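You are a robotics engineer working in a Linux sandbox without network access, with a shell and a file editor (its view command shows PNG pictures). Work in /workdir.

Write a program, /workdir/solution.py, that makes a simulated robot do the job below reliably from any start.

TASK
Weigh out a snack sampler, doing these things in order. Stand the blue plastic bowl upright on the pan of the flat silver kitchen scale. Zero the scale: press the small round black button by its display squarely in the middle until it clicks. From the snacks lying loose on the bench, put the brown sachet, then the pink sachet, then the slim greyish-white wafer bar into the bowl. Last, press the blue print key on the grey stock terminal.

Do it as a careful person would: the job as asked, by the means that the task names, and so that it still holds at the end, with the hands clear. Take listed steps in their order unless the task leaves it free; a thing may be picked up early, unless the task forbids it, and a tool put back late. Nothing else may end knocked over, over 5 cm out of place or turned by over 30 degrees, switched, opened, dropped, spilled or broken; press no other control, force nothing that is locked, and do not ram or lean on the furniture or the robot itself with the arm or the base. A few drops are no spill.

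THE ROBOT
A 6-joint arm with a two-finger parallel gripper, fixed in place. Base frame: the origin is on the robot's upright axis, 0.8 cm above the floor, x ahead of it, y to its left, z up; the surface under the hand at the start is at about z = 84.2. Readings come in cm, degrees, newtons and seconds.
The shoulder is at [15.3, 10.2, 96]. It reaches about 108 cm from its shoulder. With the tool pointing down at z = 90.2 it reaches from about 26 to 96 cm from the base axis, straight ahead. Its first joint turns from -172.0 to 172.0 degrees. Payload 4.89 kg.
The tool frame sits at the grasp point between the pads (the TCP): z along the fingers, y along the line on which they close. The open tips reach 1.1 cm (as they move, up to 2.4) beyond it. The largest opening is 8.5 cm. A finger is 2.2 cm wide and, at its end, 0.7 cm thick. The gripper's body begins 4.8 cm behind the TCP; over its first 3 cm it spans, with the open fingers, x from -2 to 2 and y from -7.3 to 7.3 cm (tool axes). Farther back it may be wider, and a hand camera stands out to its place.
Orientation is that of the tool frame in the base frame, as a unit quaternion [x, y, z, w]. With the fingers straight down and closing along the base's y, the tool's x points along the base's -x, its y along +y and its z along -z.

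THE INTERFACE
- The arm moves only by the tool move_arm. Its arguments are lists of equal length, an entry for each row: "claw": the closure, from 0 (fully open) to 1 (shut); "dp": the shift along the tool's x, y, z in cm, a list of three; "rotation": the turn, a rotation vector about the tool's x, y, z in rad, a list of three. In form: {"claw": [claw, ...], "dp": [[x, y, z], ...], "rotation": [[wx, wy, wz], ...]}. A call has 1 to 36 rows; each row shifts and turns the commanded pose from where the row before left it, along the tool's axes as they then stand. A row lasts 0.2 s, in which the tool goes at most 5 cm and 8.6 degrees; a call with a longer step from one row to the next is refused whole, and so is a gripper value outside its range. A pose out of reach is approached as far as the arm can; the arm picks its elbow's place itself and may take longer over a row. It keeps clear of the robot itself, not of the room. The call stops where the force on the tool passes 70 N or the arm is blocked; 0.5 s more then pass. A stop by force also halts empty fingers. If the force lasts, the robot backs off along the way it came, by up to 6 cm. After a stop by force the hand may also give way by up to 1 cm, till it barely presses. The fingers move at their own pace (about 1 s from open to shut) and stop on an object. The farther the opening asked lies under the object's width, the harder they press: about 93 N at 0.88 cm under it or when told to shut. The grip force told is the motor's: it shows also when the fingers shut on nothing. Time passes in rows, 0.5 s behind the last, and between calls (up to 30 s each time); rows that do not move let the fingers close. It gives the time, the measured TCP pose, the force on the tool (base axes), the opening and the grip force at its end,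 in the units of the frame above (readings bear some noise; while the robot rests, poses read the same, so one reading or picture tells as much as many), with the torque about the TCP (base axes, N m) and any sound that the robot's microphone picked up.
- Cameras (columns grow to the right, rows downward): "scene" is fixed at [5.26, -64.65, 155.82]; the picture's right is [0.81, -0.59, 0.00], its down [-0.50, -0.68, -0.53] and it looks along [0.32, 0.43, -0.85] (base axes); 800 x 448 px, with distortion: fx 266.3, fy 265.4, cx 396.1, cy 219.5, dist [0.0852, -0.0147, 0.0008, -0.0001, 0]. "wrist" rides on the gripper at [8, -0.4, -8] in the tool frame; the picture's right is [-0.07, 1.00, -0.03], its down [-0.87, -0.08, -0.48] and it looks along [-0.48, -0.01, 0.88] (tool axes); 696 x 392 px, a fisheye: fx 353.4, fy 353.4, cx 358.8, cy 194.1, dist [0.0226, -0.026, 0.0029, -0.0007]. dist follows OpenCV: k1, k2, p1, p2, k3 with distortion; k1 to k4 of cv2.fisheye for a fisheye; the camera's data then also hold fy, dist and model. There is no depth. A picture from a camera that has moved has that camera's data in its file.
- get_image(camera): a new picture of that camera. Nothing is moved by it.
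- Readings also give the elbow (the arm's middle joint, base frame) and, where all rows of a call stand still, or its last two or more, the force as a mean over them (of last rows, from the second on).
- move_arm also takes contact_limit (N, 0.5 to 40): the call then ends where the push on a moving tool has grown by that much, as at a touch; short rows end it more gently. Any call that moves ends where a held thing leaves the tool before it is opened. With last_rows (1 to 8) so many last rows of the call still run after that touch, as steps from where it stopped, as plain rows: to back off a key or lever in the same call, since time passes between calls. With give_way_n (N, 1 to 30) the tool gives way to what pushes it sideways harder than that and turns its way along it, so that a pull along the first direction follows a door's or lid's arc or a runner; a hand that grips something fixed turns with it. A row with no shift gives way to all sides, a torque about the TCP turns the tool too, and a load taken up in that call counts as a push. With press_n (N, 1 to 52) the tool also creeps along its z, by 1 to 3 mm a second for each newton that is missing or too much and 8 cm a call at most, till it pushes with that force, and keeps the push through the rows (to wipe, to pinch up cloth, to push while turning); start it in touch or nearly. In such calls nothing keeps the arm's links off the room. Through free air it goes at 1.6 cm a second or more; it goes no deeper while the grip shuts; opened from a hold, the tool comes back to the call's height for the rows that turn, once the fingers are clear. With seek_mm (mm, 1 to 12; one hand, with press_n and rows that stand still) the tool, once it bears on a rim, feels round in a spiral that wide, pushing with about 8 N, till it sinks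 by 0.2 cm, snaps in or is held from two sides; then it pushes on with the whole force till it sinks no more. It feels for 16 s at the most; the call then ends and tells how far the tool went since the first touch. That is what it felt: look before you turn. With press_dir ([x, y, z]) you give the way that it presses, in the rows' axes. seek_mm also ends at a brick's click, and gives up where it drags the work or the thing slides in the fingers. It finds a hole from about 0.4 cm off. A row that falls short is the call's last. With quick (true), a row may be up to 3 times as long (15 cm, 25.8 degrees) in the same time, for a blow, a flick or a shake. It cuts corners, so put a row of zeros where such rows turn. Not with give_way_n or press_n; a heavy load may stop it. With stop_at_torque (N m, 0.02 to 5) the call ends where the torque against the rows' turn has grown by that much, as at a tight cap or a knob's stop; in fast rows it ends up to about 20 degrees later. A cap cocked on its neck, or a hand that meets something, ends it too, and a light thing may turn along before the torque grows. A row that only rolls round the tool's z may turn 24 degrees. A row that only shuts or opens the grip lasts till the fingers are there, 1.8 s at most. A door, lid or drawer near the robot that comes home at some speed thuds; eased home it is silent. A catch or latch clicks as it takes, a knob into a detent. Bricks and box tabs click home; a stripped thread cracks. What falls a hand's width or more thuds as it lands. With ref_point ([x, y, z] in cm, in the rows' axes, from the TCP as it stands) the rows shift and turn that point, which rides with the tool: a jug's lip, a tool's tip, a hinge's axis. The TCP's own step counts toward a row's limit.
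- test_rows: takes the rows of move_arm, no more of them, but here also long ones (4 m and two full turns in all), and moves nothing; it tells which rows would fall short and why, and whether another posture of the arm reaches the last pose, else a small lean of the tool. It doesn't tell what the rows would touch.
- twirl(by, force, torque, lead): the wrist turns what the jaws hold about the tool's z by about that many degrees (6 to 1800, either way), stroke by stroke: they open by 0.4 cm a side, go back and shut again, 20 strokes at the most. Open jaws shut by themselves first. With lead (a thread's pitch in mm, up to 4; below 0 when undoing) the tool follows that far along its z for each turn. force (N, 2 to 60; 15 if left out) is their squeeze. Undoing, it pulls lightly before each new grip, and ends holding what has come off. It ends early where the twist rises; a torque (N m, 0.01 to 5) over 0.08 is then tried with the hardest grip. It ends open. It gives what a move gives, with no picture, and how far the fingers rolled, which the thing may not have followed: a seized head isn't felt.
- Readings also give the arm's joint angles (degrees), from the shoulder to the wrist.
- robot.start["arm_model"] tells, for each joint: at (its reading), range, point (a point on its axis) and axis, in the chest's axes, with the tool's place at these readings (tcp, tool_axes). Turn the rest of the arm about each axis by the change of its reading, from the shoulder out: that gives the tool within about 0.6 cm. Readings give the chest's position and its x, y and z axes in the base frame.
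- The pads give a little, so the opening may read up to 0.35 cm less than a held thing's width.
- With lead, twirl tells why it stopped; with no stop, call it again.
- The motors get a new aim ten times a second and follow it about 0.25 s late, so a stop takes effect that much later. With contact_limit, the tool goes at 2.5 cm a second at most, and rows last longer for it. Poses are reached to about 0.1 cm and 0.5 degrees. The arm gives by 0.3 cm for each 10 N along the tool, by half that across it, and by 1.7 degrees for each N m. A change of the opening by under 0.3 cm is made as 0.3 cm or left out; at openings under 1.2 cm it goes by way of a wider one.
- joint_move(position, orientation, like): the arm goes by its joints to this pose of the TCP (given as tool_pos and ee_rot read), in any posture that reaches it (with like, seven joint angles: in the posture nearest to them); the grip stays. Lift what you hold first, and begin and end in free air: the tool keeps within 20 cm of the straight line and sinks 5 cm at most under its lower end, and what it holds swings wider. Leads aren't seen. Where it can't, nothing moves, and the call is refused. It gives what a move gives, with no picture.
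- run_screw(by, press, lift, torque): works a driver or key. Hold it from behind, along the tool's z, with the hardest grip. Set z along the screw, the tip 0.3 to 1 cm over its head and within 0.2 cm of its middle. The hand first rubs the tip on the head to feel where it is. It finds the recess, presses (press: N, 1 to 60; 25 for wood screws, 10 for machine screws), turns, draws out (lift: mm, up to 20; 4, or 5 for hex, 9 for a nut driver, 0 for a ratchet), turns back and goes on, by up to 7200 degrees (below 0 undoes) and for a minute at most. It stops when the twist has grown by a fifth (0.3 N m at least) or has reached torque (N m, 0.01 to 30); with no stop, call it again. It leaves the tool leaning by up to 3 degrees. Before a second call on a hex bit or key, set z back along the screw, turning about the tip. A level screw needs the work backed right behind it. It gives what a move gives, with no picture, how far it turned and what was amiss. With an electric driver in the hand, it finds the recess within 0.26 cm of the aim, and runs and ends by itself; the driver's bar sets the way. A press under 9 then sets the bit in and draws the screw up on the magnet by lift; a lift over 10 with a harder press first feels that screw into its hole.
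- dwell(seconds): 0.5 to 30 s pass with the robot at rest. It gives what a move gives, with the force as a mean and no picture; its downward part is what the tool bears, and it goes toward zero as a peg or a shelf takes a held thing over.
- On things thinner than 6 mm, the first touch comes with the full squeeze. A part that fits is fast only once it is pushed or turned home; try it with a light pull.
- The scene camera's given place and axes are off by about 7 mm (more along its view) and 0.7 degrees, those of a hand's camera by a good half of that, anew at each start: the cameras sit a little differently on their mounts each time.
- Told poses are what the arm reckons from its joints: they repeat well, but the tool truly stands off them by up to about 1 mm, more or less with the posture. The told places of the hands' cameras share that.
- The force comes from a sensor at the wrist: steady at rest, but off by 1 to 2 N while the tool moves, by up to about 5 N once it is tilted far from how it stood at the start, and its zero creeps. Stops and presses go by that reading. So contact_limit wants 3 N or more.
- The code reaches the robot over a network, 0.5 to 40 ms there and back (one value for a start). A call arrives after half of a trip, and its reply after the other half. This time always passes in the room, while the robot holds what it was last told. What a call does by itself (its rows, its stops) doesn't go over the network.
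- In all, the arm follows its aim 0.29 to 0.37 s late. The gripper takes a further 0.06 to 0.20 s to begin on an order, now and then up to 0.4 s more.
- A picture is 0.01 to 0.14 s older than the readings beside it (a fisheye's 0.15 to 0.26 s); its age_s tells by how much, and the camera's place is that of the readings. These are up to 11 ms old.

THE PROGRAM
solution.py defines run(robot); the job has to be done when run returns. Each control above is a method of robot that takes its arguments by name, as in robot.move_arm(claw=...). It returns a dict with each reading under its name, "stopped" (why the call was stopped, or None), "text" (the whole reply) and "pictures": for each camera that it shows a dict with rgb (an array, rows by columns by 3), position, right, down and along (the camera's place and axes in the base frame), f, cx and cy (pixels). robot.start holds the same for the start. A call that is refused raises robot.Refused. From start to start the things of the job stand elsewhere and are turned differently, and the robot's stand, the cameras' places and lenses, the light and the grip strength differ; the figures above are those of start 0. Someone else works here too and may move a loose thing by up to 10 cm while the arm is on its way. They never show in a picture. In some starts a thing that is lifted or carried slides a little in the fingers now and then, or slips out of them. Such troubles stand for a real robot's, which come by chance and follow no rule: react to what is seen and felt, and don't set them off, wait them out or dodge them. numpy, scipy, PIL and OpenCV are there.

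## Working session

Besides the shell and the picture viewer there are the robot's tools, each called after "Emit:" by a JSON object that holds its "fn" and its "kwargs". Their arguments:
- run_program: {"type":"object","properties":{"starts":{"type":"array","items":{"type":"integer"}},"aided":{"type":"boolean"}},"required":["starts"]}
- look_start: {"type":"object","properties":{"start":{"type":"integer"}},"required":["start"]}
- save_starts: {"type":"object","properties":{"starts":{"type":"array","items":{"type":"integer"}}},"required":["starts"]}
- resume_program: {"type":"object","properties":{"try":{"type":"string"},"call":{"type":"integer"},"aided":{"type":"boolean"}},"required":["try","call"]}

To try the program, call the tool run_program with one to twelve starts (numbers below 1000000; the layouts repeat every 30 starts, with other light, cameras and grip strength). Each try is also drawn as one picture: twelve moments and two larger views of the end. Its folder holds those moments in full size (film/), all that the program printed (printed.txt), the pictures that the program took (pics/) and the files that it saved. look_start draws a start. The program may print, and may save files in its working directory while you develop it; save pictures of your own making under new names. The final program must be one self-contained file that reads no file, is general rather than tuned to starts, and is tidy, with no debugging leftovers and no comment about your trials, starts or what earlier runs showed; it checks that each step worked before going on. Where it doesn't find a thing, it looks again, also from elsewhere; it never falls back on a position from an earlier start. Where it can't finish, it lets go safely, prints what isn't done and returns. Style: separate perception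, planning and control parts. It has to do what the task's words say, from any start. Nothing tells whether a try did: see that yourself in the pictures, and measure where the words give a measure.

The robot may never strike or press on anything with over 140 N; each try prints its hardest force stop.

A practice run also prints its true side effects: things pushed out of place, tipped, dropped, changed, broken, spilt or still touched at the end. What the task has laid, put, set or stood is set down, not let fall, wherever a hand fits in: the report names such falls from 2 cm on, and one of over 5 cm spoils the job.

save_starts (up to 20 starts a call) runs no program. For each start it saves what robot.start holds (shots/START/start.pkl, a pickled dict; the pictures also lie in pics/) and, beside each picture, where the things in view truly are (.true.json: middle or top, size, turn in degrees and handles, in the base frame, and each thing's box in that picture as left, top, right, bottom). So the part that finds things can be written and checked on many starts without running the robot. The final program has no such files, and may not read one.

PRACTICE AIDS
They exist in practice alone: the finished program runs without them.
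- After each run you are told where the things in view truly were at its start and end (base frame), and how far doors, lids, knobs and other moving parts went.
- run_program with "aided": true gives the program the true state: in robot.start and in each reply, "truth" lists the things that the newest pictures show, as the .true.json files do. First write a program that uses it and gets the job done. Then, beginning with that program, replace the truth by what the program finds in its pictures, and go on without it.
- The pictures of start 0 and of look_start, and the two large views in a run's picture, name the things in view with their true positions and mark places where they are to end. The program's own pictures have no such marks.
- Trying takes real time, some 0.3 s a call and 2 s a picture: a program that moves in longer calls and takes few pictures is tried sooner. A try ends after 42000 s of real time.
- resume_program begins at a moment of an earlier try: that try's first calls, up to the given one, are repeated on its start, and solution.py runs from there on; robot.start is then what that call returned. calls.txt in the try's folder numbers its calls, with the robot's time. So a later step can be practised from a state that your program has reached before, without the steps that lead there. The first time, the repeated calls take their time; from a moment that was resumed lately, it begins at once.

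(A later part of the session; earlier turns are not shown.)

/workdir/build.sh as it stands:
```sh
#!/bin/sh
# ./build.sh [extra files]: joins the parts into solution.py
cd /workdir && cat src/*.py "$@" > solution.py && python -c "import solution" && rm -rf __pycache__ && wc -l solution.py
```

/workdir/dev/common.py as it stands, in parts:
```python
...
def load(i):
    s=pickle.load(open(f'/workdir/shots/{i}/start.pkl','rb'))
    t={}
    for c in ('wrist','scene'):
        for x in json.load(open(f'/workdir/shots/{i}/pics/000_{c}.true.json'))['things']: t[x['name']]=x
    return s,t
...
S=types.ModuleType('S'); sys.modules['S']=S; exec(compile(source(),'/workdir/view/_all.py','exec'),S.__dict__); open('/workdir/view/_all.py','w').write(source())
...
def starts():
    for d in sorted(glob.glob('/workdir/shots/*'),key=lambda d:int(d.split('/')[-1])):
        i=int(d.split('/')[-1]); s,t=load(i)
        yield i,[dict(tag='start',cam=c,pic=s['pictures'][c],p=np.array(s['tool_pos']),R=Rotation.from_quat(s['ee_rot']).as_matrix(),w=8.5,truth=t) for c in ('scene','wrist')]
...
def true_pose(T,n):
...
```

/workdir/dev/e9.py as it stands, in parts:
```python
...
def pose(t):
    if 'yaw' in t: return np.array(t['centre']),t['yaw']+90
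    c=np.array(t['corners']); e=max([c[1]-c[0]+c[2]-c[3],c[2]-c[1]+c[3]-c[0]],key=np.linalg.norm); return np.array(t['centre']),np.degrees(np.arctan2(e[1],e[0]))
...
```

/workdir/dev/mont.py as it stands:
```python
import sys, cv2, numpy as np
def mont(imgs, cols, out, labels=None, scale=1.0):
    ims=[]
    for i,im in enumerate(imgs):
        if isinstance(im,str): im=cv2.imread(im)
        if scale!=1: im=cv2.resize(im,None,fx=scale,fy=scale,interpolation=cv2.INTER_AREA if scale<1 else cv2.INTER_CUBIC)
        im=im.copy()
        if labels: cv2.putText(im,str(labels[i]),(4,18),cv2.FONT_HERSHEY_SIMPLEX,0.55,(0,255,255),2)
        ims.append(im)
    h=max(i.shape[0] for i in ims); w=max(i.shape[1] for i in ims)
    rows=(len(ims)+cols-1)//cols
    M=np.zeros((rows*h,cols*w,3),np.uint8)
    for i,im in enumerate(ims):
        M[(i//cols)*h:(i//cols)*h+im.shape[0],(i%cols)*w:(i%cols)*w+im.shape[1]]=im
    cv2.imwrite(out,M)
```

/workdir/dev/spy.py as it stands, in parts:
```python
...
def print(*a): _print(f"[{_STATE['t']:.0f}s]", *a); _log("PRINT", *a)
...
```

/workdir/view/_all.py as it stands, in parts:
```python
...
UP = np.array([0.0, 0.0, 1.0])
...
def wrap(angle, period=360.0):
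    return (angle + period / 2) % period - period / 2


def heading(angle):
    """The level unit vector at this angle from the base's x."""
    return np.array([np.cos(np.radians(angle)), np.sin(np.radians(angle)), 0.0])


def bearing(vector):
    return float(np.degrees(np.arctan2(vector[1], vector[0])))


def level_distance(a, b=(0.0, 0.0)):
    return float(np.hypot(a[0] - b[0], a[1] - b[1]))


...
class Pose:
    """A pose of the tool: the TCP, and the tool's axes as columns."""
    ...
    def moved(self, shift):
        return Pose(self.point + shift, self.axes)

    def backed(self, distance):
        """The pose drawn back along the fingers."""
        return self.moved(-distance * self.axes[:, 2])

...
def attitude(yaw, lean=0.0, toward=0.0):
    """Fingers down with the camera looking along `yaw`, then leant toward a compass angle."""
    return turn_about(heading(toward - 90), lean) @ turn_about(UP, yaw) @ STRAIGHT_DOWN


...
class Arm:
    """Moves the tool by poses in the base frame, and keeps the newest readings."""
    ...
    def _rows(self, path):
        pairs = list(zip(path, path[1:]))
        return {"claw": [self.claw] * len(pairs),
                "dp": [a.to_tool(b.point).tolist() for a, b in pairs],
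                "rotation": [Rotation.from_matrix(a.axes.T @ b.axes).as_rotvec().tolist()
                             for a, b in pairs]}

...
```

```bash
cd /workdir && cat runs/022_start114/printed.txt | cut -c1-1200; cd dev; cat > t_mast.py <<'E'
from common import *
for i,sh in starts():
    T=sh[0]['truth']; c=np.array(sh[0]['pic']['position'])
    o=[]
    for n in ('scale','key','bowl','brown','pink','bar'):
        try:
            p,a=true_pose(T,n); o.append(f"{n} r{np.hypot(*p[:2]):.0f} b{S.bearing(p):.0f} d{S.level_distance(p,c):.0f}")
        except Exception as e: o.append(n+' ?')
    print(i,c.round(0),' | '.join(o))
E
python t_mast.py
```

```text
[ 22.1 -64.8 157.4] [-111.2, 12.2, 0.0, 77.4, 89.6, 89.6, -18.7]
would fall short: row 1, 2, 3 (row 1: the arm would meet the robot's body; short by 3.7 cm and 0.0 degrees; another posture of the arm reaches the last pose)
-91 0 ['3.7 *']
-91 8 ['10.8', '3.5 ', '5.9 ', '6.7 *', '6.1 *', '3.4 *', 'ok', '7.3 *']
-91 15 ['7.0 ', '2.7 ', '7.0 ', '7.9 *', '7.3 *', 'ok', 'ok', 'ok']
-91 22 ['4.4 ', '2.0 ', '7.6 ', '8.7 *', '8.3 *', 'ok', 'ok', 'ok']
-91 30 ['3.2 ', '4.3 ', '8.2 ', '9.2 *', '8.7 *', 'ok', 'ok', 'ok']
-91 40 ['6.7 ', '6.1 ', '8.7 ', '9.6 *', '9.2 *', 'ok', 'ok', 'ok']
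89 0 ['1.0 *']
89 8 ['2.6 *', '0.7 ', '0.4 ', '1.2 *', '0.6 *', '0.5 *', 'ok', '1.9 *']
89 15 ['1.7 *', '2.9 *', '1.5 ', '2.4 *', '1.8 *', 'ok', 'ok', 'ok']
89 22 ['2.0 *', '0.9 *', '1.6 ', '2.5 *', '2.0 *', 'ok', 'ok', 'ok']
89 30 ['0.7 ', '0.7 ', '2.1 *', '0.6 *', '2.6 *', 'ok', 'ok', 'ok']
89 40 ['2.1 ', '2.4 ', '2.6 *', '1.0 *', '0.6 *', '0.4 ', 'ok', 'ok']
0 [  5. -65. 156.] scale r56 b-46 d42 | key r90 b-30 d75 | bowl r49 b-8 d72 | brown r71 b-77 d12 | pink r67 b9 d97 | bar r61 b-12 d76
1 [ 22. -65. 140.] scale r55 b-41 d35 | key r91 b-28 d62 | bowl r55 b-12 d62 | brown r65 b-80 d10 | pink r84 b17 d107 | bar r59 b2 d77
2 [ 40.  64. 142.] scale r50 b-47 d101 | key r87 b-34 d118 | bowl r55 b-17 d81 | brown r52 b-80 d120 | pink r84 b12 d64 | bar r80 b-4 d81
3 [ 40. -65. 140.] scale r53 b-46 d26 | key r88 b-32 d39 | bowl r49 b-21 d47 | brown r57 b-82 d33 | pink r92 b9 d94 | bar r59 b-3 d64
4 [ 40.  64. 141.] scale r52 b-44 d100 | key r88 b-31 d115 | bowl r55 b-6 d72 | brown r60 b-82 d128 | pink r86 b7 d70 | bar r68 b6 d64
5 [ 40. -65. 156.] scale r54 b-49 d24 | key r88 b-33 d37 | bowl r48 b-27 d43 | brown r52 b-72 d28 | pink r92 b3 d87 | bar r54 b-4 d62
6 [ 40. -50. 157.] scale r56 b-45 d10 | key r91 b-31 d38 | bowl r50 b-23 d30 | brown r61 b-78 d29 | pink r80 b10 d75 | bar r67 b-11 d45
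7 [ 40.  64. 140.] scale r58 b-51 d109 | key r93 b-36 d124 | bowl r59 b-24 d89 | brown r66 b-76 d131 | pink r90 b-1 d82 | bar r65 b-2 d71
8 [ 40.  50. 156.] scale r52 b-52 d91 | key r88 b-38 d108 | bowl r51 b-23 d70 | brown r53 b-89 d110 | pink r78 b10 d52 | bar r61 b-13 d66
9 [ 40.  49. 141.] scale r54 b-47 d89 | key r90 b-33 d105 | bowl r49 b-26 d71 | brown r65 b-81 d117 | pink r88 b8 d60 | bar r71 b-7 d66
10 [ 40. -65. 141.] scale r56 b-47 d23 | key r92 b-32 d41 | bowl r56 b-17 d50 | brown r58 b-81 d32 | pink r86 b12 d94 | bar r73 b3 d77
11 [ 40. -50. 157.] scale r52 b-55 d13 | key r87 b-39 d28 | bowl r50 b-20 d33 | brown r45 b-78 d32 | pink r73 b-10 d48 | bar r56 b-7 d45
12 [ 22. -50. 156.] scale r54 b-46 d18 | key r91 b-34 d54 | bowl r56 b-23 d40 | brown r48 b-76 d11 | pink r96 b2 d91 | bar r64 b-7 d59
13 [ 40.  64. 142.] scale r58 b-49 d108 | key r93 b-34 d122 | bowl r54 b-25 d88 | brown r70 b-77 d135 | pink r66 b3 d66 | bar r80 b1 d74
14 [  5. -50. 156.] scale r52 b-48 d32 | key r88 b-32 d69 | bowl r47 b-22 d50 | brown r61 b-77 d12 | pink r84 b5 d97 | bar r65 b-7 d73
15 [ 40. -50. 156.] scale r49 b-44 d16 | key r86 b-30 d35 | bowl r46 b-12 d41 | brown r58 b-84 d35 | pink r94 b4 d78 | bar r62 b-0 d54
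16 [ 40.  64. 141.] scale r57 b-39 d101 | key r94 b-27 d116 | bowl r57 b-14 d80 | brown r55 b-75 d121 | pink r93 b10 d71 | bar r77 b-1 d75
17 [  5. -65. 157.] scale r51 b-39 d48 | key r88 b-25 d79 | bowl r53 b-14 d69 | brown r62 b-67 d20 | pink r77 b15 d109 | bar r57 b8 d89
18 [ 22.  64. 141.] scale r52 b-46 d103 | key r87 b-30 d120 | bowl r53 b-19 d86 | brown r55 b-69 d116 | pink r80 b6 d80 | bar r45 b-9 d74
19 [ 40. -65. 157.] scale r56 b-52 d22 | key r92 b-39 d32 | bowl r49 b-25 d44 | brown r69 b-89 d39 | pink r85 b-5 d73 | bar r84 b-14 d61
20 [ 40.  49. 141.] scale r55 b-38 d84 | key r92 b-26 d99 | bowl r52 b-10 d59 | brown r57 b-72 d106 | pink r80 b11 d51 | bar r63 b2 d52
21 [ 40.  49. 141.] scale r58 b-46 d91 | key r93 b-30 d105 | bowl r55 b-23 d72 | brown r67 b-87 d122 | pink r71 b11 d46 | bar r80 b1 d63
22 [ 40. -65. 157.] scale r53 b-42 d29 | key r90 b-28 d45 | bowl r51 b-18 d50 | brown r50 b-74 d31 | pink r82 b4 d82 | bar r58 b-5 d63
23 [ 22. -65. 140.] scale r50 b-47 d31 | key r85 b-31 d55 | bowl r43 b-18 d55 | brown r52 b-86 d23 | pink r76 b3 d87 | bar r61 b-3 d73
24 [ 40.  64. 142.] scale r52 b-54 d107 | key r87 b-38 d121 | bowl r48 b-26 d86 | brown r55 b-91 d126 | pink r70 b5 d65 | bar r54 b-5 d71
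25 [ 40.  49. 142.] scale r51 b-39 d82 | key r88 b-26 d97 | bowl r49 b-14 d61 | brown r51 b-62 d96 | pink r88 b10 d58 | bar r68 b-1 d58
26 [ 22. -65. 157.] scale r58 b-51 d24 | key r94 b-37 d54 | bowl r58 b-22 d53 | brown r57 b-81 d15 | pink r78 b-3 d82 | bar r69 b-11 d69
27 [ 40.  49. 140.] scale r55 b-41 d85 | key r90 b-28 d99 | bowl r57 b-11 d62 | brown r53 b-74 d104 | pink r81 b13 d50 | bar r72 b-0 d59
28 [ 40.  64. 141.] scale r56 b-54 d110 | key r91 b-39 d125 | bowl r51 b-30 d90 | brown r56 b-79 d123 | pink r80 b-1 d76 | bar r68 b-10 d81
29 [  5. -64. 141.] scale r51 b-6 d75 | key r88 b8 d112 | bowl r47 b29 d94 | brown r52 b-47 d40 | pink r85 b58 d142 | bar r76 b41 d126
30 [ 40.  64. 140.] scale r56 b-46 d104 | key r90 b-30 d115 | bowl r49 b-8 d72 | brown r71 b-77 d135 | pink r67 b9 d60 | bar r61 b-12 d79
31 [ 40. -65. 156.] scale r55 b-41 d29 | key r91 b-28 d45 | bowl r55 b-12 d55 | brown r65 b-80 d28 | pink r84 b17 d98 | bar r59 b2 d70
32 [ 40. -65. 157.] scale r50 b-47 d29 | key r87 b-34 d35 | bowl r55 b-17 d51 | brown r52 b-80 d33 | pink r84 b12 d92 | bar r80 b-4 d71
33 [  5. -64. 140.] scale r53 b-46 d41 | key r88 b-32 d72 | bowl r49 b-21 d62 | brown r57 b-82 d9 | pink r92 b9 d117 | bar r59 b-3 d81
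34 [ 40. -50. 156.] scale r52 b-44 d14 | key r88 b-31 d36 | bowl r55 b-6 d46 | brown r60 b-82 d33 | pink r86 b7 d76 | bar r68 b6 d63
35 [ 40. -65. 140.] scale r54 b-49 d24 | key r88 b-33 d37 | bowl r48 b-27 d43 | brown r52 b-72 d28 | pink r92 b3 d87 | bar r54 b-4 d62
36 [ 22. -65. 141.] scale r56 b-45 d30 | key r91 b-31 d58 | bowl r50 b-23 d51 | brown r61 b-78 d11 | pink r80 b10 d97 | bar r67 b-11 d68
37 [ 40.  49. 156.] scale r58 b-51 d95 | key r93 b-36 d110 | bowl r59 b-24 d75 | brown r66 b-76 d116 | pink r90 b-1 d70 | bar r65 b-2 d57
38 [ 22. -65. 156.] scale r52 b-52 d25 | key r88 b-38 d49 | bowl r51 b-23 d52 | brown r53 b-89 d24 | pink r78 b10 d95 | bar r61 b-13 d63
39 [  5. -50. 140.] scale r54 b-47 d33 | key r90 b-33 d70 | bowl r49 b-26 d48 | brown r65 b-81 d15 | pink r88 b8 d103 | bar r71 b-7 d77
```

```bash
cd /workdir && ls runs/021_start114 runs/021_start114/film | head -40; ls runs/022_start114
```

```text
runs/021_start114:
calls.txt
film
film.png
log.txt
pics
printed.txt
shots.pkl
solution.py

runs/021_start114/film:
00_0s.png
01_6s.png
02_25s.png
03_37s.png
04_56s.png
05_69s.png
06_88s.png
07_99s.png
08_121s.png
09_136s.png
10_161s.png
11_169s.png
calls.txt
film
film.png
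pics
printed.txt
solution.py
```

View /workdir/runs/021_start114/film.png

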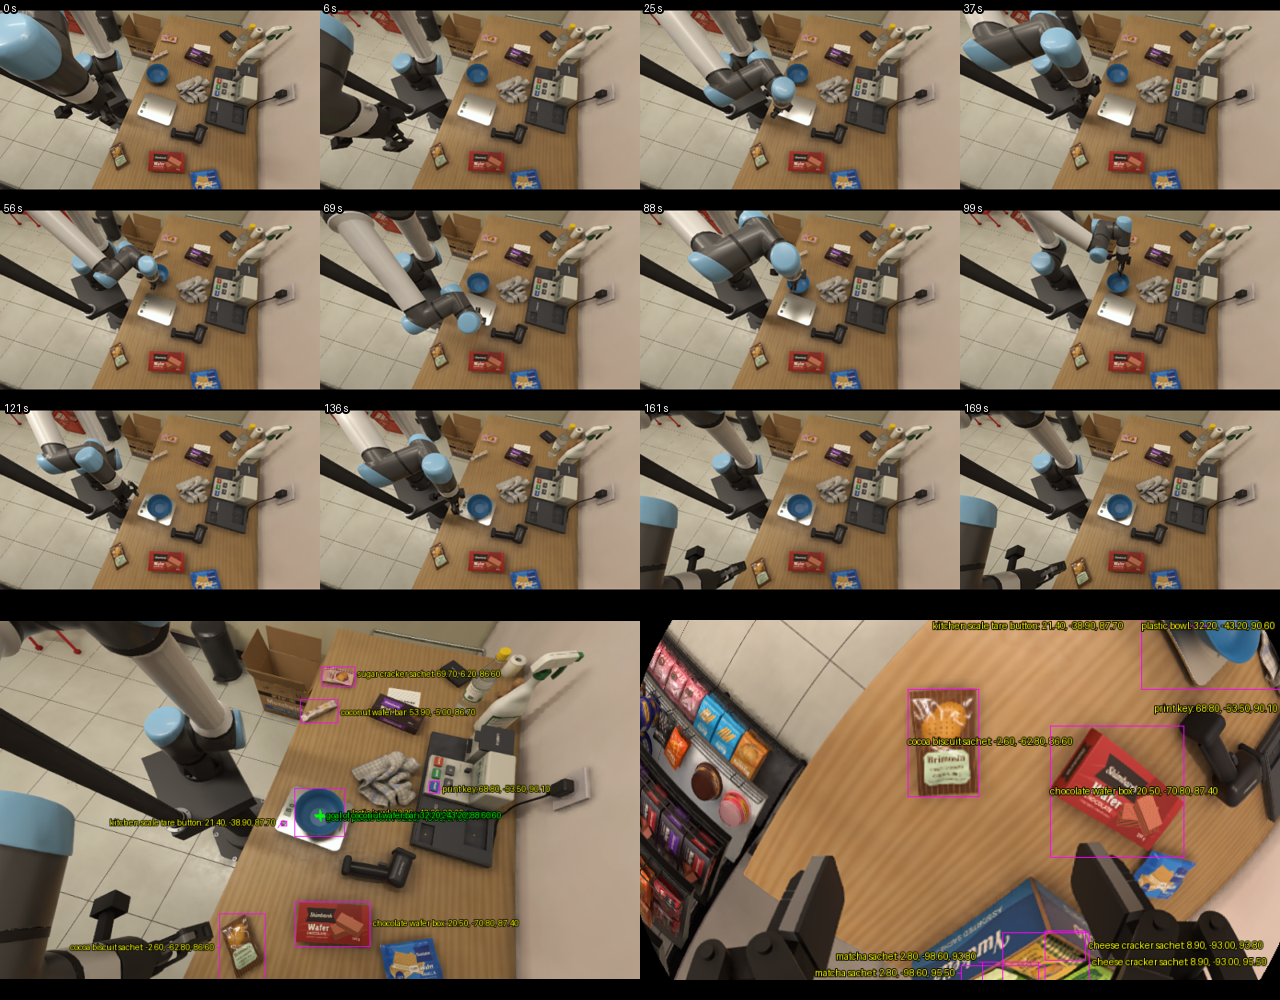

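```bash
cd /workdir && grep -l "short" runs/*/log.txt | while read f; do echo $f $(grep -c short $f); grep short $f | cut -c1-150 | sed 's/^ *[0-9.]* #[0-9]* *//' | sed 's/short by.*//' | sort | uniq -c | sort -rn | head -3; done; python - <<'E'
import pickle
s=pickle.load(open('/workdir/shots/1/start.pkl','rb'))
print(s.keys()); print(s['arm_model']); print(s['text'][:1500])
E
```

```text
runs/009_start61/log.txt 15
     15 short row 2 (row 2: the arm would meet the robot's body; 
runs/011_start98/log.txt 2
      1 short row 3 (row 3: the arm would meet the robot's body; 
      1 short row 2 (row 2: the arm would meet the robot's body; 
runs/015_start98/log.txt 2
      1 short row 3 (row 3: the arm would meet the robot's body; 
      1 short row 2 (row 2: the arm would meet the robot's body; 
runs/016_start112/log.txt 3
      3 short row 2 (row 2: the arm would meet the robot's body; 
runs/021_start114/log.txt 67
     28 short row 2, 3 (row 2: the arm would meet the robot's body; 
     21 short row 1, 2, 3 (row 1: the arm would meet the robot's body; 
     10 short row 3, 4 (row 3: the arm would meet the robot's body; 
runs/021_start117/log.txt 15
      9 short row 2 (row 2: the arm would meet the robot's body; 
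      3 short row 1, 2, 3, 4, 5, 6 (row 1: the arm would meet the robot's body; 
      3 short row 1, 2, 3, 4 (row 1: the arm would meet the robot's body; 
dict_keys(['stopped', 'text', 'time', 'tool_pos', 'ee_rot', 'wrist_force', 'wrist_torque', 'grip_width', 'gripper_force', 'joint angles', 'elbow', 'chest position', 'chest axes', 'pictures', 'arm_model'])
{'at': [-88.83, 1.58, 0.0, 82.48, 84.04, 90.0, -88.84], 'range': [[-170.0, 170.0], [-95.0, 112.0], [0.0, 0.0], [2.0, 164.0], [-66.0, 273.0], [-170.0, 170.0], [-175.0, 175.0]], 'point': [[6.0, 0.0, 0.0], [19.8, 0.28, 0.0], [19.8, 0.28, 0.0], [6.72, -1.15, 42.48], [7.52, -40.14, 46.54], [20.21, -39.88, 46.54], [20.42, -49.87, 36.54]], 'axis': [[0.0, 0.0, 1.0], [0.9998, 0.0203, 0.0], [0.0, 0.0, 0.0], [0.9998, 0.0203, 0.0], [-0.9998, -0.0203, 0.0], [-0.0203, 0.9998, 0.0003], [0.0001, 0.0003, -1.0]], 'slides': [False, False, False, False, False, False, False], 'tcp': [20.42, -49.87, 22.34], 'tool_axes': [[-1.0, -0.0001, -0.0001], [-0.0001, 1.0, 0.0003], [0.0001, 0.0003, -1.0]]}
time: 0.0
tool_pos: [20.42, -49.86, 118.34]
ee_rot: [0.0, 1.0, 0.0, 0.0]
wrist_force: [0.0, 0.0, 0.0]
wrist_torque: [0.0, 0.0, 0.0]
grip_width: 8.53
gripper_force: 0.1
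joint angles: [-88.8, 1.6, 0.0, 82.5, 84.0, 90.0, -88.8]
elbow: [6.69, -1.21, 138.5]
chest position: [-0.0, -0.02, 96.0]
chest axes: [[1.0, 0.0, 0.0], [0.0, 1.0, 0.0], [0.0, 0.0, 1.0]]
```

```bash
cd /workdir && cat > dev/e11.py <<'E'
def run(robot):
    import re
    arm=Arm(robot)
    print(np.round(robot.start['pictures']['scene']['position']), np.round(arm.pose.point))
    bs=np.arange(-30,-131,-3.0)
    for z in (86,101,112):
        out=[]
        for r in (45,55,65,75):
            path=[arm.pose]+[Pose(r*heading(b)+z*UP,attitude(b)) for b in bs]
            s=robot.test_rows(**arm._rows(path)).get('would fall short')
            if not s: out.append('ok'); continue
            ids=[int(x) for x in re.findall(r'\d+',s.split('(')[0])]
            out.append(f"{bs[ids[0]-1]:.0f}..{bs[ids[-1]-1]:.0f}/{len(ids)}"+('' if 'body' in s else '*'))
        print(z,out)
E
./build.sh dev/e11.py; for r in 009_start61 015_start98 016_start112 021_start117; do python - <<E
import pickle
s=pickle.load(open('/workdir/runs/$r/shots.pkl','rb'))
print('$r',[x['pic']['position'] for x in s if x['cam']=='scene'][0])
E
grep -B2 -A2 -m2 short runs/$r/log.txt | cut -c1-170; done
```

```text
1344 solution.py
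009_start61 [  5.25 -64.58 140.03]
 126.6 #52  scan blue bowl (S[  0.55 -43.35  90.54] a0 s0.00 z1.00)
 129.9 #54  scan blue bowl (S[ 15.95 -82.6   90.54] a0 s0.04 z1.00)
 129.9 #55  short row 2 (row 2: the arm would meet the robot's body; short by 6.2 cm and 5.0 degrees; no clear posture reaches the last po
 129.9 #55  short row 2 (row 2: the arm would meet the robot's body; short by 5.8 cm and 6.0 degrees; no clear posture reaches the last po
 129.9 #55  short row 2 (row 2: the arm would meet the robot's body; short by 4.5 cm and 5.0 degrees; no clear posture reaches the last po
 133.5 #57  scan blue bowl (S[ 23.35 -82.25  90.54] a0 s0.01 z1.00)
015_start98 [ 22.06 -64.6  155.69]
  93.8 #19  scan brown sachet (S[  0.7  -53.15  84.97] a250 s0.71 z1.00, S[  2.45 -47.9   84.97] a70 s0.30 z1.00)
  93.8 #19  refine brown sachet S[  0.79 -53.02  84.97] a253 s0.71 z1.03
  93.8 #19  short row 3 (row 3: the arm would meet the robot's body; short by 0.9 cm and 0.0 degrees; no clear posture reaches the last po
  96.8 #20  scan brown sachet (S[  0.79 -53.02  84.97] a250 s0.66 z1.00)
  96.8 #20  refine brown sachet S[  0.8  -53.18  84.97] a253 s0.66 z1.03
  96.8 #20  short row 2 (row 2: the arm would meet the robot's body; short by 1.1 cm and 0.0 degrees; no clear posture reaches the last po
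 102.4 #20  feel<take<put_in_bowl [  1.07 -52.21  85.16] F [0.2, 0.1, 0.2] w 8.53 0.4  stopped in row 19: the force on the tool 
 106.4 #20  pinch<take<put_in_bowl [  1.06 -52.25  86.25] F [0.1, -0.3, -0.1] w 4.43 1.2   
016_start112 [ 22.22 -49.89 141.31]
 148.8 #30  scan pink sachet (S[ 11.05 -39.5   86.65] a350 s0.05 z1.00, S[ -1.2  -53.15  86.65] a10 s0.04 z1.00)
 151.8 #31  scan pink sachet (S[ 22.95 -65.1   86.65] a240 s0.04 z1.00, S[ 17.35 -81.9   86.65] a220 s0.02 z1.00)
 151.8 #31  short row 2 (row 2: the arm would meet the robot's body; short by 6.4 cm and 5.0 degrees; no clear posture reaches the last po
 151.8 #31  short row 2 (row 2: the arm would meet the robot's body; short by 5.8 cm and 6.0 degrees; no clear posture reaches the last po
 151.8 #31  short row 2 (row 2: the arm would meet the robot's body; short by 4.3 cm and 5.0 degrees; no clear posture reaches the last po
 155.8 #32  scan pink sachet (S[ 42.25 -75.95  86.65] a90 s0.09 z1.00, S[ 27.2  -83.65  86.65] a110 s0.06 z1.00)
021_start117 [ 21.92  64.29 140.19]
 214.6 #35  scan brown sachet (S3[ 22.25 -63.35  87.41] a350 s0.04 z1.00, S3[ 21.55 -71.75  87.41] a350 s0.03 z1.00)
 214.6 #35  scan brown sachet (S3[ -2.25 -63.35  90.71] a340 s0.07 z1.00, S3[ 14.2  -83.3   90.71] a140 s0.07 z1.00)
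 214.6 #35  short row 2 (row 2: the arm would meet the robot's body; short by 6.5 cm and 6.0 degrees; no clear posture reaches the last po
 214.6 #35  short row 2 (row 2: the arm would meet the robot's body; short by 5.9 cm and 6.0 degrees; no clear posture reaches the last po
 214.6 #35  short row 2 (row 2: the arm would meet the robot's body; short by 4.5 cm and 5.0 degrees; no clear posture reaches the last po
 219.1 #36  scan brown sachet (S3[ 30.7  -66.85  85.21] a260 s0.06 z1.00)
```

Emit:
{"fn": "run_program", "kwargs": {"starts": [0,1,3,6,12,26,33,39,2], "aided": true}}

```text
start 0: the program ran to its end; ended at 0 s after 12 calls; force stops 0; side effects: none; picture: runs/023_start0/film.png
truly, at the start (base frame, cm): plastic bowl middle [48.7, -7.2, 87.2], turned -127.0 degrees; kitchen scale pan top [40.3, -40.9, 86.0], turned -132.0 degrees; kitchen scale tare button middle [28.9, -38.1, 86.1], slid to -0.0 (shut 0.0, open 0.2); cocoa biscuit sachet middle [16.3, -68.9, 85.0], turned 121.0 degrees; sugar cracker sachet middle [66.6, 10.7, 85.0], turned 36.0 degrees; coconut wafer bar middle [60.0, -12.6, 85.1], turned -59.0 degrees; print key middle [77.9, -44.6, 88.5], slid to -0.0 (shut 0.0, open 0.3); checked cloth middle [66.4, -36.0, 86.2], its own corners [[73.3, -44.1, 84.4], [61.7, -45.0, 84.5], [56.8, -27.5, 84.4], [77.9, -36.3, 88.6]], 36% lying open; kitchen scale middle [39.0, -39.7, 85.1], turned -132.0 degrees
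truly, at the end (base frame, cm): plastic bowl middle [48.7, -7.2, 87.2], turned -127.0 degrees; kitchen scale pan top [40.3, -40.9, 86.0], turned -132.0 degrees; kitchen scale tare button middle [28.9, -38.1, 86.1], slid to -0.0 (shut 0.0, open 0.2); cocoa biscuit sachet middle [16.3, -68.9, 85.0], turned 121.0 degrees; sugar cracker sachet middle [66.6, 10.7, 85.0], turned 36.0 degrees; coconut wafer bar middle [60.0, -12.6, 85.1], turned -59.0 degrees; print key middle [77.9, -44.6, 88.5], slid to -0.0 (shut 0.0, open 0.3); checked cloth middle [66.4, -36.0, 86.2], its own corners [[73.3, -44.1, 84.4], [61.7, -45.0, 84.5], [56.8, -27.5, 84.4], [77.9, -36.3, 88.6]], 36% lying open; kitchen scale middle [39.0, -39.7, 85.1], turned -132.0 degrees
truly, parts that move: kitchen scale tare button slides from 0 (shut) to 2 (open) mm: -0 at the start, -0 to -0 on the way, -0 at the end; print key slides from 0 (shut) to 3 (open) mm: -0 at the start, -0 to -0 on the way, -0 at the end
[  5. -65. 156.] [ 51. -23. 122.]
86 ['-93..-129/13', '-90..-129/14', '-96..-129/12', '-108..-129/8']
101 ['-90..-129/14', '-96..-129/12', '-93..-129/13', '-102..-129/10']
112 ['-87..-129/15', '-96..-129/12', '-93..-129/13', '-102..-129/10']

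start 1: the program ran to its end; ended at 0 s after 12 calls; force stops 0; side effects: none; picture: runs/023_start1/film.png
truly, at the start (base frame, cm): plastic bowl middle [54.2, -11.3, 87.4], turned -21.0 degrees; kitchen scale pan top [42.4, -37.1, 86.1], turned -137.0 degrees; kitchen scale tare button middle [31.3, -33.1, 86.2], slid to -0.0 (shut 0.0, open 0.2); cocoa biscuit sachet middle [11.7, -63.7, 85.2], turned -125.0 degrees; sugar cracker sachet middle [80.4, 24.8, 85.2], turned -55.0 degrees; coconut wafer bar middle [59.0, 2.4, 85.2], turned -156.0 degrees; print key middle [80.2, -43.5, 88.6], slid to -0.0 (shut 0.0, open 0.3); kitchen scale middle [41.1, -35.7, 85.2], turned -137.0 degrees; scanner trigger middle [48.6, -60.4, 87.6], slid to -0.0 (shut 0.0, open 0.4); chocolate wafer box middle [33.8, -75.5, 85.9], turned -142.0 degrees; barcode scanner middle [46.6, -60.0, 87.6], turned -125.0 degrees
truly, at the end (base frame, cm): plastic bowl middle [54.2, -11.3, 87.4], turned -21.0 degrees; kitchen scale pan top [42.4, -37.1, 86.1], turned -137.0 degrees; kitchen scale tare button middle [31.3, -33.1, 86.2], slid to -0.0 (shut 0.0, open 0.2); cocoa biscuit sachet middle [11.7, -63.7, 85.2], turned -125.0 degrees; sugar cracker sachet middle [80.4, 24.8, 85.2], turned -55.0 degrees; coconut wafer bar middle [59.0, 2.4, 85.2], turned -156.0 degrees; print key middle [80.2, -43.5, 88.6], slid to -0.0 (shut 0.0, open 0.3); kitchen scale middle [41.1, -35.7, 85.2], turned -137.0 degrees; scanner trigger middle [48.6, -60.4, 87.6], slid to -0.0 (shut 0.0, open 0.4); chocolate wafer box middle [33.8, -75.5, 85.9], turned -142.0 degrees; barcode scanner middle [46.6, -60.0, 87.6], turned -125.0 degrees
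truly, parts that move: kitchen scale tare button slides from 0 (shut) to 2 (open) mm: -0 at the start, -0 to -0 on the way, -0 at the end; print key slides from 0 (shut) to 3 (open) mm: -0 at the start, -0 to -0 on the way, -0 at the end; scanner trigger slides from 0 (shut) to 4 (open) mm: -0 at the start, -0 to -0 on the way, -0 at the end
[ 22. -65. 140.] [ 20. -50. 118.]
86 ['-93..-129/13', '-90..-129/14', '-96..-129/12', '-108..-129/8']
101 ['-90..-129/14', '-96..-129/12', '-93..-129/13', '-102..-129/10']
112 ['-87..-129/15', '-96..-129/12', '-93..-129/13', '-102..-129/10']

start 3: the program ran to its end; ended at 0 s after 12 calls; force stops 0; side effects: none; picture: runs/023_start3/film.png
truly, at the start (base frame, cm): plastic bowl middle [45.2, -17.6, 87.4], turned 96.0 degrees; kitchen scale pan top [37.9, -39.7, 86.1], turned -134.0 degrees; kitchen scale tare button middle [26.6, -36.4, 86.2], slid to -0.0 (shut 0.0, open 0.2); cocoa biscuit sachet middle [7.9, -56.0, 85.1], turned -61.0 degrees; sugar cracker sachet middle [91.3, 14.3, 85.1], turned -53.0 degrees; coconut wafer bar middle [58.5, -3.3, 85.2], turned 60.0 degrees; print key middle [74.9, -47.0, 88.6], slid to -0.0 (shut 0.0, open 0.3); kitchen scale middle [36.6, -38.5, 85.2], turned -134.0 degrees; chocolate wafer box middle [26.2, -69.5, 85.9], turned -91.0 degrees
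truly, at the end (base frame, cm): plastic bowl middle [45.2, -17.6, 87.4], turned 96.0 degrees; kitchen scale pan top [37.9, -39.7, 86.1], turned -134.0 degrees; kitchen scale tare button middle [26.6, -36.4, 86.2], slid to -0.0 (shut 0.0, open 0.2); cocoa biscuit sachet middle [7.9, -56.0, 85.1], turned -61.0 degrees; sugar cracker sachet middle [91.3, 14.3, 85.1], turned -53.0 degrees; coconut wafer bar middle [58.5, -3.3, 85.2], turned 60.0 degrees; print key middle [74.9, -47.0, 88.6], slid to -0.0 (shut 0.0, open 0.3); kitchen scale middle [36.6, -38.5, 85.2], turned -134.0 degrees; chocolate wafer box middle [26.2, -69.5, 85.9], turned -91.0 degrees
truly, parts that move: kitchen scale tare button slides from 0 (shut) to 2 (open) mm: -0 at the start, -0 to -0 on the way, -0 at the end; print key slides from 0 (shut) to 3 (open) mm: -0 at the start, -0 to -0 on the way, -0 at the end
[ 40. -65. 140.] [ 15. -41. 112.]
86 ['-93..-129/13', '-90..-129/14', '-96..-129/12', '-108..-129/8']
101 ['-90..-129/14', '-96..-129/12', '-93..-129/13', '-102..-129/10']
112 ['-87..-129/15', '-96..-129/12', '-93..-129/13', '-102..-129/10']

start 6: the program ran to its end; ended at 0 s after 12 calls; force stops 0; side effects: none; picture: runs/023_start6/film.png
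truly, at the start (base frame, cm): plastic bowl middle [46.3, -20.1, 88.5], turned 44.0 degrees; kitchen scale pan top [41.0, -41.3, 87.2], turned -130.0 degrees; kitchen scale tare button middle [29.5, -38.7, 87.3], slid to -0.0 (shut 0.0, open 0.2); cocoa biscuit sachet middle [12.2, -59.4, 86.3], turned 162.0 degrees; sugar cracker sachet middle [79.0, 14.3, 86.3], turned -164.0 degrees; coconut wafer bar middle [65.5, -12.3, 86.3], turned 161.0 degrees; print key middle [78.1, -47.2, 89.7], slid to -0.0 (shut 0.0, open 0.3); kitchen scale middle [39.6, -40.1, 86.3], turned -130.0 degrees
truly, at the end (base frame, cm): plastic bowl middle [46.3, -20.1, 88.5], turned 44.0 degrees; kitchen scale pan top [41.0, -41.3, 87.2], turned -130.0 degrees; kitchen scale tare button middle [29.5, -38.7, 87.3], slid to -0.0 (shut 0.0, open 0.2); cocoa biscuit sachet middle [12.2, -59.4, 86.3], turned 162.0 degrees; sugar cracker sachet middle [79.0, 14.3, 86.3], turned -164.0 degrees; coconut wafer bar middle [65.5, -12.3, 86.3], turned 161.0 degrees; print key middle [78.1, -47.2, 89.7], slid to -0.0 (shut 0.0, open 0.3); kitchen scale middle [39.6, -40.1, 86.3], turned -130.0 degrees
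truly, parts that move: kitchen scale tare button slides from 0 (shut) to 2 (open) mm: -0 at the start, -0 to -0 on the way, -0 at the end; print key slides from 0 (shut) to 3 (open) mm: -0 at the start, -0 to -0 on the way, -0 at the end
[ 40. -50. 157.] [ 15. -41. 118.]
86 ['-93..-129/13', '-90..-129/14', '-96..-129/12', '-108..-129/8']
101 ['-90..-129/14', '-96..-129/12', '-93..-129/13', '-102..-129/10']
112 ['-87..-129/15', '-96..-129/12', '-93..-129/13', '-102..-129/10']

start 12: the program ran to its end; ended at 0 s after 12 calls; force stops 0; side effects: none; picture: runs/023_start12/film.png
truly, at the start (base frame, cm): plastic bowl middle [51.7, -22.1, 87.9], turned 34.0 degrees; kitchen scale pan top [38.2, -40.2, 86.7], turned -137.0 degrees; kitchen scale tare button middle [27.1, -36.4, 86.8], slid to -0.0 (shut 0.0, open 0.2); cocoa biscuit sachet middle [11.9, -46.9, 85.7], turned 23.0 degrees; sugar cracker sachet middle [95.7, 3.6, 85.7], turned 25.0 degrees; coconut wafer bar middle [63.5, -7.8, 85.8], turned 172.0 degrees; print key middle [75.8, -51.0, 89.2], slid to -0.0 (shut 0.0, open 0.3)
truly, at the end (base frame, cm): plastic bowl middle [51.7, -22.1, 87.9], turned 34.0 degrees; kitchen scale pan top [38.2, -40.2, 86.7], turned -137.0 degrees; kitchen scale tare button middle [27.1, -36.4, 86.8], slid to -0.0 (shut 0.0, open 0.2); cocoa biscuit sachet middle [11.9, -46.9, 85.7], turned 23.0 degrees; sugar cracker sachet middle [95.7, 3.6, 85.7], turned 25.0 degrees; coconut wafer bar middle [63.5, -7.8, 85.8], turned 172.0 degrees; print key middle [75.8, -51.0, 89.2], slid to -0.0 (shut 0.0, open 0.3)
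truly, parts that move: kitchen scale tare button slides from 0 (shut) to 2 (open) mm: -0 at the start, -0 to -0 on the way, -0 at the end; print key slides from 0 (shut) to 3 (open) mm: -0 at the start, -0 to -0 on the way, -0 at the end
[ 22. -50. 156.] [ 55. -10. 121.]
86 ['-93..-129/13', '-90..-129/14', '-96..-129/12', '-108..-129/8']
101 ['-90..-129/14', '-96..-129/12', '-93..-129/13', '-102..-129/10']
112 ['-87..-129/15', '-96..-129/12', '-93..-129/13', '-102..-129/10']

start 26: the program ran to its end; ended at 0 s after 12 calls; force stops 0; side effects: none; picture: runs/023_start26/film.png
truly, at the start (base frame, cm): plastic bowl middle [53.4, -21.8, 88.8], turned 164.0 degrees; kitchen scale pan top [38.1, -46.7, 87.6], turned -134.0 degrees; kitchen scale tare button middle [26.8, -43.5, 87.7], slid to -0.0 (shut 0.0, open 0.2); cocoa biscuit sachet middle [9.2, -56.2, 86.6], turned 39.0 degrees; sugar cracker sachet middle [77.4, -4.1, 86.6], turned -172.0 degrees; coconut wafer bar middle [68.0, -13.3, 86.7], turned 51.0 degrees; print key middle [75.3, -56.3, 90.1], slid to -0.0 (shut 0.0, open 0.3); kitchen scale middle [36.8, -45.5, 86.7], turned -134.0 degrees
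truly, at the end (base frame, cm): plastic bowl middle [53.4, -21.8, 88.8], turned 164.0 degrees; kitchen scale pan top [38.1, -46.7, 87.6], turned -134.0 degrees; kitchen scale tare button middle [26.8, -43.5, 87.7], slid to -0.0 (shut 0.0, open 0.2); cocoa biscuit sachet middle [9.2, -56.2, 86.6], turned 39.0 degrees; sugar cracker sachet middle [77.4, -4.1, 86.6], turned -172.0 degrees; coconut wafer bar middle [68.0, -13.3, 86.7], turned 51.0 degrees; print key middle [75.3, -56.3, 90.1], slid to -0.0 (shut 0.0, open 0.3); kitchen scale middle [36.8, -45.5, 86.7], turned -134.0 degrees
truly, parts that move: kitchen scale tare button slides from 0 (shut) to 2 (open) mm: -0 at the start, -0 to -0 on the way, -0 at the end; print key slides from 0 (shut) to 3 (open) mm: -0 at the start, -0 to -0 on the way, -0 at the end
[ 22. -65. 157.] [ 37. -28. 123.]
86 ['-93..-129/13', '-90..-129/14', '-96..-129/12', '-108..-129/8']
101 ['-90..-129/14', '-96..-129/12', '-93..-129/13', '-102..-129/10']
112 ['-87..-129/15', '-96..-129/12', '-93..-129/13', '-102..-129/10']

start 33: the program ran to its end; ended at 0 s after 12 calls; force stops 0; side effects: none; picture: runs/023_start33/film.png
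truly, at the start (base frame, cm): plastic bowl middle [45.2, -17.6, 87.4], turned 96.0 degrees; kitchen scale pan top [37.9, -39.7, 86.1], turned -134.0 degrees; kitchen scale tare button middle [26.6, -36.4, 86.2], slid to -0.0 (shut 0.0, open 0.2); cocoa biscuit sachet middle [7.9, -56.0, 85.1], turned -61.0 degrees; sugar cracker sachet middle [91.3, 14.3, 85.1], turned -53.0 degrees; coconut wafer bar middle [58.5, -3.3, 85.2], turned 60.0 degrees; print key middle [74.9, -47.0, 88.6], slid to -0.0 (shut 0.0, open 0.3); vanilla wafer box middle [80.6, -17.6, 85.9], turned -151.0 degrees; checked cloth middle [64.1, -37.5, 86.3], its own corners [[70.3, -46.1, 84.6], [58.6, -46.1, 84.7], [55.2, -28.2, 84.6], [75.5, -38.7, 88.7]], 36% lying open
truly, at the end (base frame, cm): plastic bowl middle [45.2, -17.6, 87.4], turned 96.0 degrees; kitchen scale pan top [37.9, -39.7, 86.1], turned -134.0 degrees; kitchen scale tare button middle [26.6, -36.4, 86.2], slid to -0.0 (shut 0.0, open 0.2); cocoa biscuit sachet middle [7.9, -56.0, 85.1], turned -61.0 degrees; sugar cracker sachet middle [91.3, 14.3, 85.1], turned -53.0 degrees; coconut wafer bar middle [58.5, -3.3, 85.2], turned 60.0 degrees; print key middle [74.9, -47.0, 88.6], slid to -0.0 (shut 0.0, open 0.3); vanilla wafer box middle [80.6, -17.6, 85.9], turned -151.0 degrees; checked cloth middle [64.1, -37.5, 86.3], its own corners [[70.3, -46.1, 84.6], [58.6, -46.1, 84.7], [55.2, -28.2, 84.6], [75.5, -38.7, 88.7]], 36% lying open
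truly, parts that move: kitchen scale tare button slides from 0 (shut) to 2 (open) mm: -0 at the start, -0 to -0 on the way, -0 at the end; print key slides from 0 (shut) to 3 (open) mm: -0 at the start, -0 to -0 on the way, -0 at the end
[  5. -64. 140.] [ 55. -12. 118.]
86 ['-93..-129/13', '-90..-129/14', '-96..-129/12', '-108..-129/8']
101 ['-90..-129/14', '-96..-129/12', '-93..-129/13', '-102..-129/10']
112 ['-87..-129/15', '-96..-129/12', '-93..-129/13', '-102..-129/10']

start 39: the program ran to its end; ended at 0 s after 12 calls; force stops 0; side effects: none; picture: runs/023_start39/film.png
truly, at the start (base frame, cm): plastic bowl middle [43.6, -21.6, 87.9], turned 152.0 degrees; kitchen scale pan top [38.3, -41.2, 86.7], turned -134.0 degrees; kitchen scale tare button middle [27.0, -38.0, 86.8], slid to -0.0 (shut 0.0, open 0.2); cocoa biscuit sachet middle [10.3, -64.2, 85.7], turned 34.0 degrees; sugar cracker sachet middle [87.2, 11.8, 85.7], turned 82.0 degrees; coconut wafer bar middle [70.7, -9.2, 85.8], turned 151.0 degrees; print key middle [75.6, -49.5, 89.2], slid to -0.0 (shut 0.0, open 0.3); kitchen scale middle [37.0, -40.0, 85.8], turned -134.0 degrees; checked cloth middle [65.0, -39.9, 86.9], its own corners [[71.0, -48.6, 85.1], [59.4, -48.4, 85.2], [56.2, -30.5, 85.1], [76.4, -41.2, 89.3]], 36% lying open; scanner trigger middle [47.9, -67.6, 88.2], slid to -0.0 (shut 0.0, open 0.4); barcode scanner middle [46.2, -66.4, 88.2], turned -149.0 degrees; save key middle [78.9, -46.0, 89.2], slid to -0.0 (shut 0.0, open 0.3); plus key middle [80.1, -50.6, 89.2], slid to -0.0 (shut 0.0, open 0.3); clear key middle [82.3, -42.6, 89.2], slid to -0.0 (shut 0.0, open 0.3); chocolate wafer box middle [29.0, -73.5, 86.5], turned -160.0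 degrees; minus key middle [83.6, -47.0, 89.2], slid to -0.0 (shut 0.0, open 0.3)
truly, at the end (base frame, cm): plastic bowl middle [43.6, -21.6, 87.9], turned 152.0 degrees; kitchen scale pan top [38.3, -41.2, 86.7], turned -134.0 degrees; kitchen scale tare button middle [27.0, -38.0, 86.8], slid to -0.0 (shut 0.0, open 0.2); cocoa biscuit sachet middle [10.3, -64.2, 85.7], turned 34.0 degrees; sugar cracker sachet middle [87.2, 11.8, 85.7], turned 82.0 degrees; coconut wafer bar middle [70.7, -9.2, 85.8], turned 151.0 degrees; print key middle [75.6, -49.5, 89.2], slid to -0.0 (shut 0.0, open 0.3); kitchen scale middle [37.0, -40.0, 85.8], turned -134.0 degrees; checked cloth middle [65.0, -39.9, 86.9], its own corners [[71.0, -48.6, 85.1], [59.4, -48.4, 85.2], [56.2, -30.5, 85.1], [76.4, -41.2, 89.3]], 36% lying open; scanner trigger middle [47.9, -67.6, 88.2], slid to -0.0 (shut 0.0, open 0.4); barcode scanner middle [46.2, -66.4, 88.2], turned -149.0 degrees; save key middle [78.9, -46.0, 89.2], slid to -0.0 (shut 0.0, open 0.3); plus key middle [80.1, -50.6, 89.2], slid to -0.0 (shut 0.0, open 0.3); clear key middle [82.3, -42.6, 89.2], slid to -0.0 (shut 0.0, open 0.3); chocolate wafer box middle [29.0, -73.5, 86.5], turned -160.0 degrees; minus key middle [83.6, -47.0, 89.2], slid to -0.0 (shut 0.0, open 0.3)
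truly, parts that move: kitchen scale tare button slides from 0 (shut) to 2 (open) mm: -0 at the start, -0 to -0 on the way, -0 at the end; print key slides from 0 (shut) to 3 (open) mm: -0 at the start, -0 to -0 on the way, -0 at the end; scanner trigger slides from 0 (shut) to 4 (open) mm: -0 at the start, -0 to -0 on the way, -0 at the end; save key slides from 0 (shut) to 3 (open) mm: -0 at the start, -0 to -0 on the way, -0 at the end; plus key slides from 0 (shut) to 3 (open) mm: -0 at the start, -0 to -0 on the way, -0 at the end; clear key slides from 0 (shut) to 3 (open) mm: -0 at the start, -0 to -0 on the way, -0 at the end; minus key slides from 0 (shut) to 3 (open) mm: -0 at the start, -0 to -0 on the way, -0 at the end
[  5. -50. 140.] [ 46. -43. 113.]
86 ['-93..-129/13', '-90..-129/14', '-96..-129/12', '-108..-129/8']
101 ['-90..-129/14', '-96..-129/12', '-93..-129/13', '-102..-129/10']
112 ['-87..-129/15', '-96..-129/12', '-93..-129/13', '-102..-129/10']

start 2: the program ran to its end; ended at 0 s after 12 calls; force stops 0; side effects: none; picture: runs/023_start2/film.png
truly, at the start (base frame, cm): plastic bowl middle [52.7, -15.7, 88.6], turned 40.0 degrees; kitchen scale pan top [35.6, -38.0, 87.3], turned -138.0 degrees; kitchen scale tare button middle [24.6, -34.0, 87.4], slid to -0.0 (shut 0.0, open 0.2); cocoa biscuit sachet middle [9.5, -51.6, 86.4], turned -7.0 degrees; sugar cracker sachet middle [82.6, 17.0, 86.4], turned -39.0 degrees; coconut wafer bar middle [80.1, -6.0, 86.4], turned 125.0 degrees; print key middle [71.8, -48.8, 89.8], slid to -0.0 (shut 0.0, open 0.3)
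truly, at the end (base frame, cm): plastic bowl middle [52.7, -15.7, 88.6], turned 40.0 degrees; kitchen scale pan top [35.6, -38.0, 87.3], turned -138.0 degrees; kitchen scale tare button middle [24.6, -34.0, 87.4], slid to -0.0 (shut 0.0, open 0.2); cocoa biscuit sachet middle [9.5, -51.6, 86.4], turned -7.0 degrees; sugar cracker sachet middle [82.6, 17.0, 86.4], turned -39.0 degrees; coconut wafer bar middle [80.1, -6.0, 86.4], turned 125.0 degrees; print key middle [71.8, -48.8, 89.8], slid to -0.0 (shut 0.0, open 0.3)
truly, parts that move: kitchen scale tare button slides from 0 (shut) to 2 (open) mm: -0 at the start, -0 to -0 on the way, -0 at the end; print key slides from 0 (shut) to 3 (open) mm: -0 at the start, -0 to -0 on the way, -0 at the end
[ 40.  64. 142.] [ 58.   3. 119.]
86 ['-93..-129/13', '-90..-129/14', '-96..-129/12', '-108..-129/8']
101 ['-90..-129/14', '-96..-129/12', '-93..-129/13', '-102..-129/10']
112 ['-87..-129/15', '-96..-129/12', '-93..-129/13', '-102..-129/10']
```

```bash
cd /workdir && cat > dev/e11.py <<'E'
def run(robot):
    import re
    arm=Arm(robot)
    xs=np.arange(10,-16,-1.0)
    for y in (-48,-55,-62):
      for yaw in (-90,-45,-135,0,90):
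        out=[]
        for lean in (-40,-30,-20,-10,0,10,20,30,40):
            path=[arm.pose]+[Pose(np.array([x,y,85.0]),attitude(yaw,lean,yaw)).backed(1.2) for x in xs]
            path.insert(1,path[1].moved(np.array([15,0,15.])))
            s=robot.test_rows(**arm._rows(path)).get('would fall short')
            ids=[int(x) for x in re.findall(r'\d+',s.split('(')[0])] if s else []
            ids=[i for i in ids if i>1]
            out.append('  ok' if not ids else f"{xs[ids[0]-2]+1:4.0f}")
        print(y,yaw,'pitch',*out)
      out=[]
      for yaw in (-90,90):
        for lean in (3,6,10,15,22,30):
            path=[arm.pose]+[Pose(np.array([x,y,85.0]),attitude(yaw,lean,180)).backed(1.2) for x in xs]
            path.insert(1,path[1].moved(np.array([15,0,15.])))
            s=robot.test_rows(**arm._rows(path)).get('would fall short')
            ids=[int(x) for x in re.findall(r'\d+',s.split('(')[0])] if s else []
            ids=[i for i in ids if i>1]
            out.append('  ok' if not ids else f"{xs[ids[0]-2]+1:4.0f}")
      print(y,'roll',*out)
E
./build.sh dev/e11.py; cd dev; python - <<'E'
from common import *
for i,sh in starts():
    if i<30:
        p,a=true_pose(sh[0]['truth'],'brown')
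        if p[0]<10: print(i,p,S.wrap(a,180))
E
```

```text
1355 solution.py
2 [  9.5 -51.6  86.4] 83.0
3 [  7.9 -56.   85.1] 29.0
4 [  7.9 -59.6  85.3] -23.0
8 [  0.9 -52.9  84.9] 73.0
10 [  8.8 -57.3  86.7] -89.0
11 [  9.1 -44.1  85.9] 78.0
15 [  6.3 -58.1  85.2] 10.0
19 [  1.6 -69.4  86.4] -55.0
21 [  3.2 -67.2  85.8] 65.0
23 [  3.8 -51.7  84.9] 82.0
24 [ -0.5 -55.   86.6] 89.0
26 [  9.2 -56.2  86.6] -51.0
```

Emit:
{"fn": "run_program", "kwargs": {"starts": [24], "aided": true}}

```text
start 24: the program ran to its end; ended at 5 s after 171 calls; force stops 0; side effects: none; picture: runs/024_start24/film.png
truly, at the start (base frame, cm): plastic bowl middle [43.1, -21.2, 88.8], turned 149.0 degrees; kitchen scale pan top [32.2, -43.5, 87.6], turned -141.0 degrees; kitchen scale tare button middle [21.4, -38.9, 87.7], slid to -0.0 (shut 0.0, open 0.2); cocoa biscuit sachet middle [-0.5, -55.0, 86.6], turned -1.0 degrees; sugar cracker sachet middle [69.7, 6.2, 86.6], turned -134.0 degrees; coconut wafer bar middle [53.9, -5.0, 86.7], turned -90.0 degrees; print key middle [68.8, -53.5, 90.1], slid to -0.0 (shut 0.0, open 0.3)
truly, at the end (base frame, cm): plastic bowl middle [43.1, -21.2, 88.8], turned 149.0 degrees; kitchen scale pan top [32.2, -43.5, 87.6], turned -141.0 degrees; kitchen scale tare button middle [21.4, -38.9, 87.7], slid to -0.0 (shut 0.0, open 0.2); cocoa biscuit sachet middle [-0.5, -55.0, 86.6], turned -1.0 degrees; sugar cracker sachet middle [69.7, 6.2, 86.6], turned -134.0 degrees; coconut wafer bar middle [53.9, -5.0, 86.7], turned -90.0 degrees; print key middle [68.8, -53.5, 90.1], slid to -0.0 (shut 0.0, open 0.3)
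truly, parts that move: kitchen scale tare button slides from 0 (shut) to 2 (open) mm: -0 at the start, -0 to -0 on the way, -0 at the end; print key slides from 0 (shut) to 3 (open) mm: -0 at the start, -0 to -0 on the way, -0 at the end
-48 -90 pitch   -6   -2    1    0   -1    2    8   10   11
-48 -45 pitch  -13   -8   -5   -4   -1    3   11   11   11
-48 -135 pitch   10   10    7    1   -1   -3   -2   -2   -3
-48 0 pitch  -12  -10   -9   -5   -1    3    8   11   11
-48 90 pitch   11   11   11   11   11   11   11   11   11
-48 roll   -2   -4   -5   -7  -10  -10   11   11   11   11   11   10
-55 -90 pitch   ok   -9   -4    0    2    1    0    3    7
-55 -45 pitch   ok  -14   -8   -2    2    4    6   10   11
-55 -135 pitch    3    4    5    4    2   -1   -4   -5   -6
-55 0 pitch   ok  -11   -7   -3    2    6   10   11   11
-55 90 pitch   11   11   11   11   11   11   11   11   11
-55 roll    0   -1   -3   -5   -8  -11   11   11   11   11   11   10
-62 -90 pitch   ok   ok  -13   -7   -3    1    2    4    5
-62 -45 pitch   ok   ok   ok   -9   -3    3    8   11   11
-62 -135 pitch   ok   -6   -2   -2   -3   -4   -5   -7  -10
-62 0 pitch   ok   ok  -13   -8   -3    2    6    9   11
-62 90 pitch   11   11   11   11   11   11   11   11   11
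-62 roll   -4   -6   -8  -10  -14   ok   11   11   11   11   11   10
```

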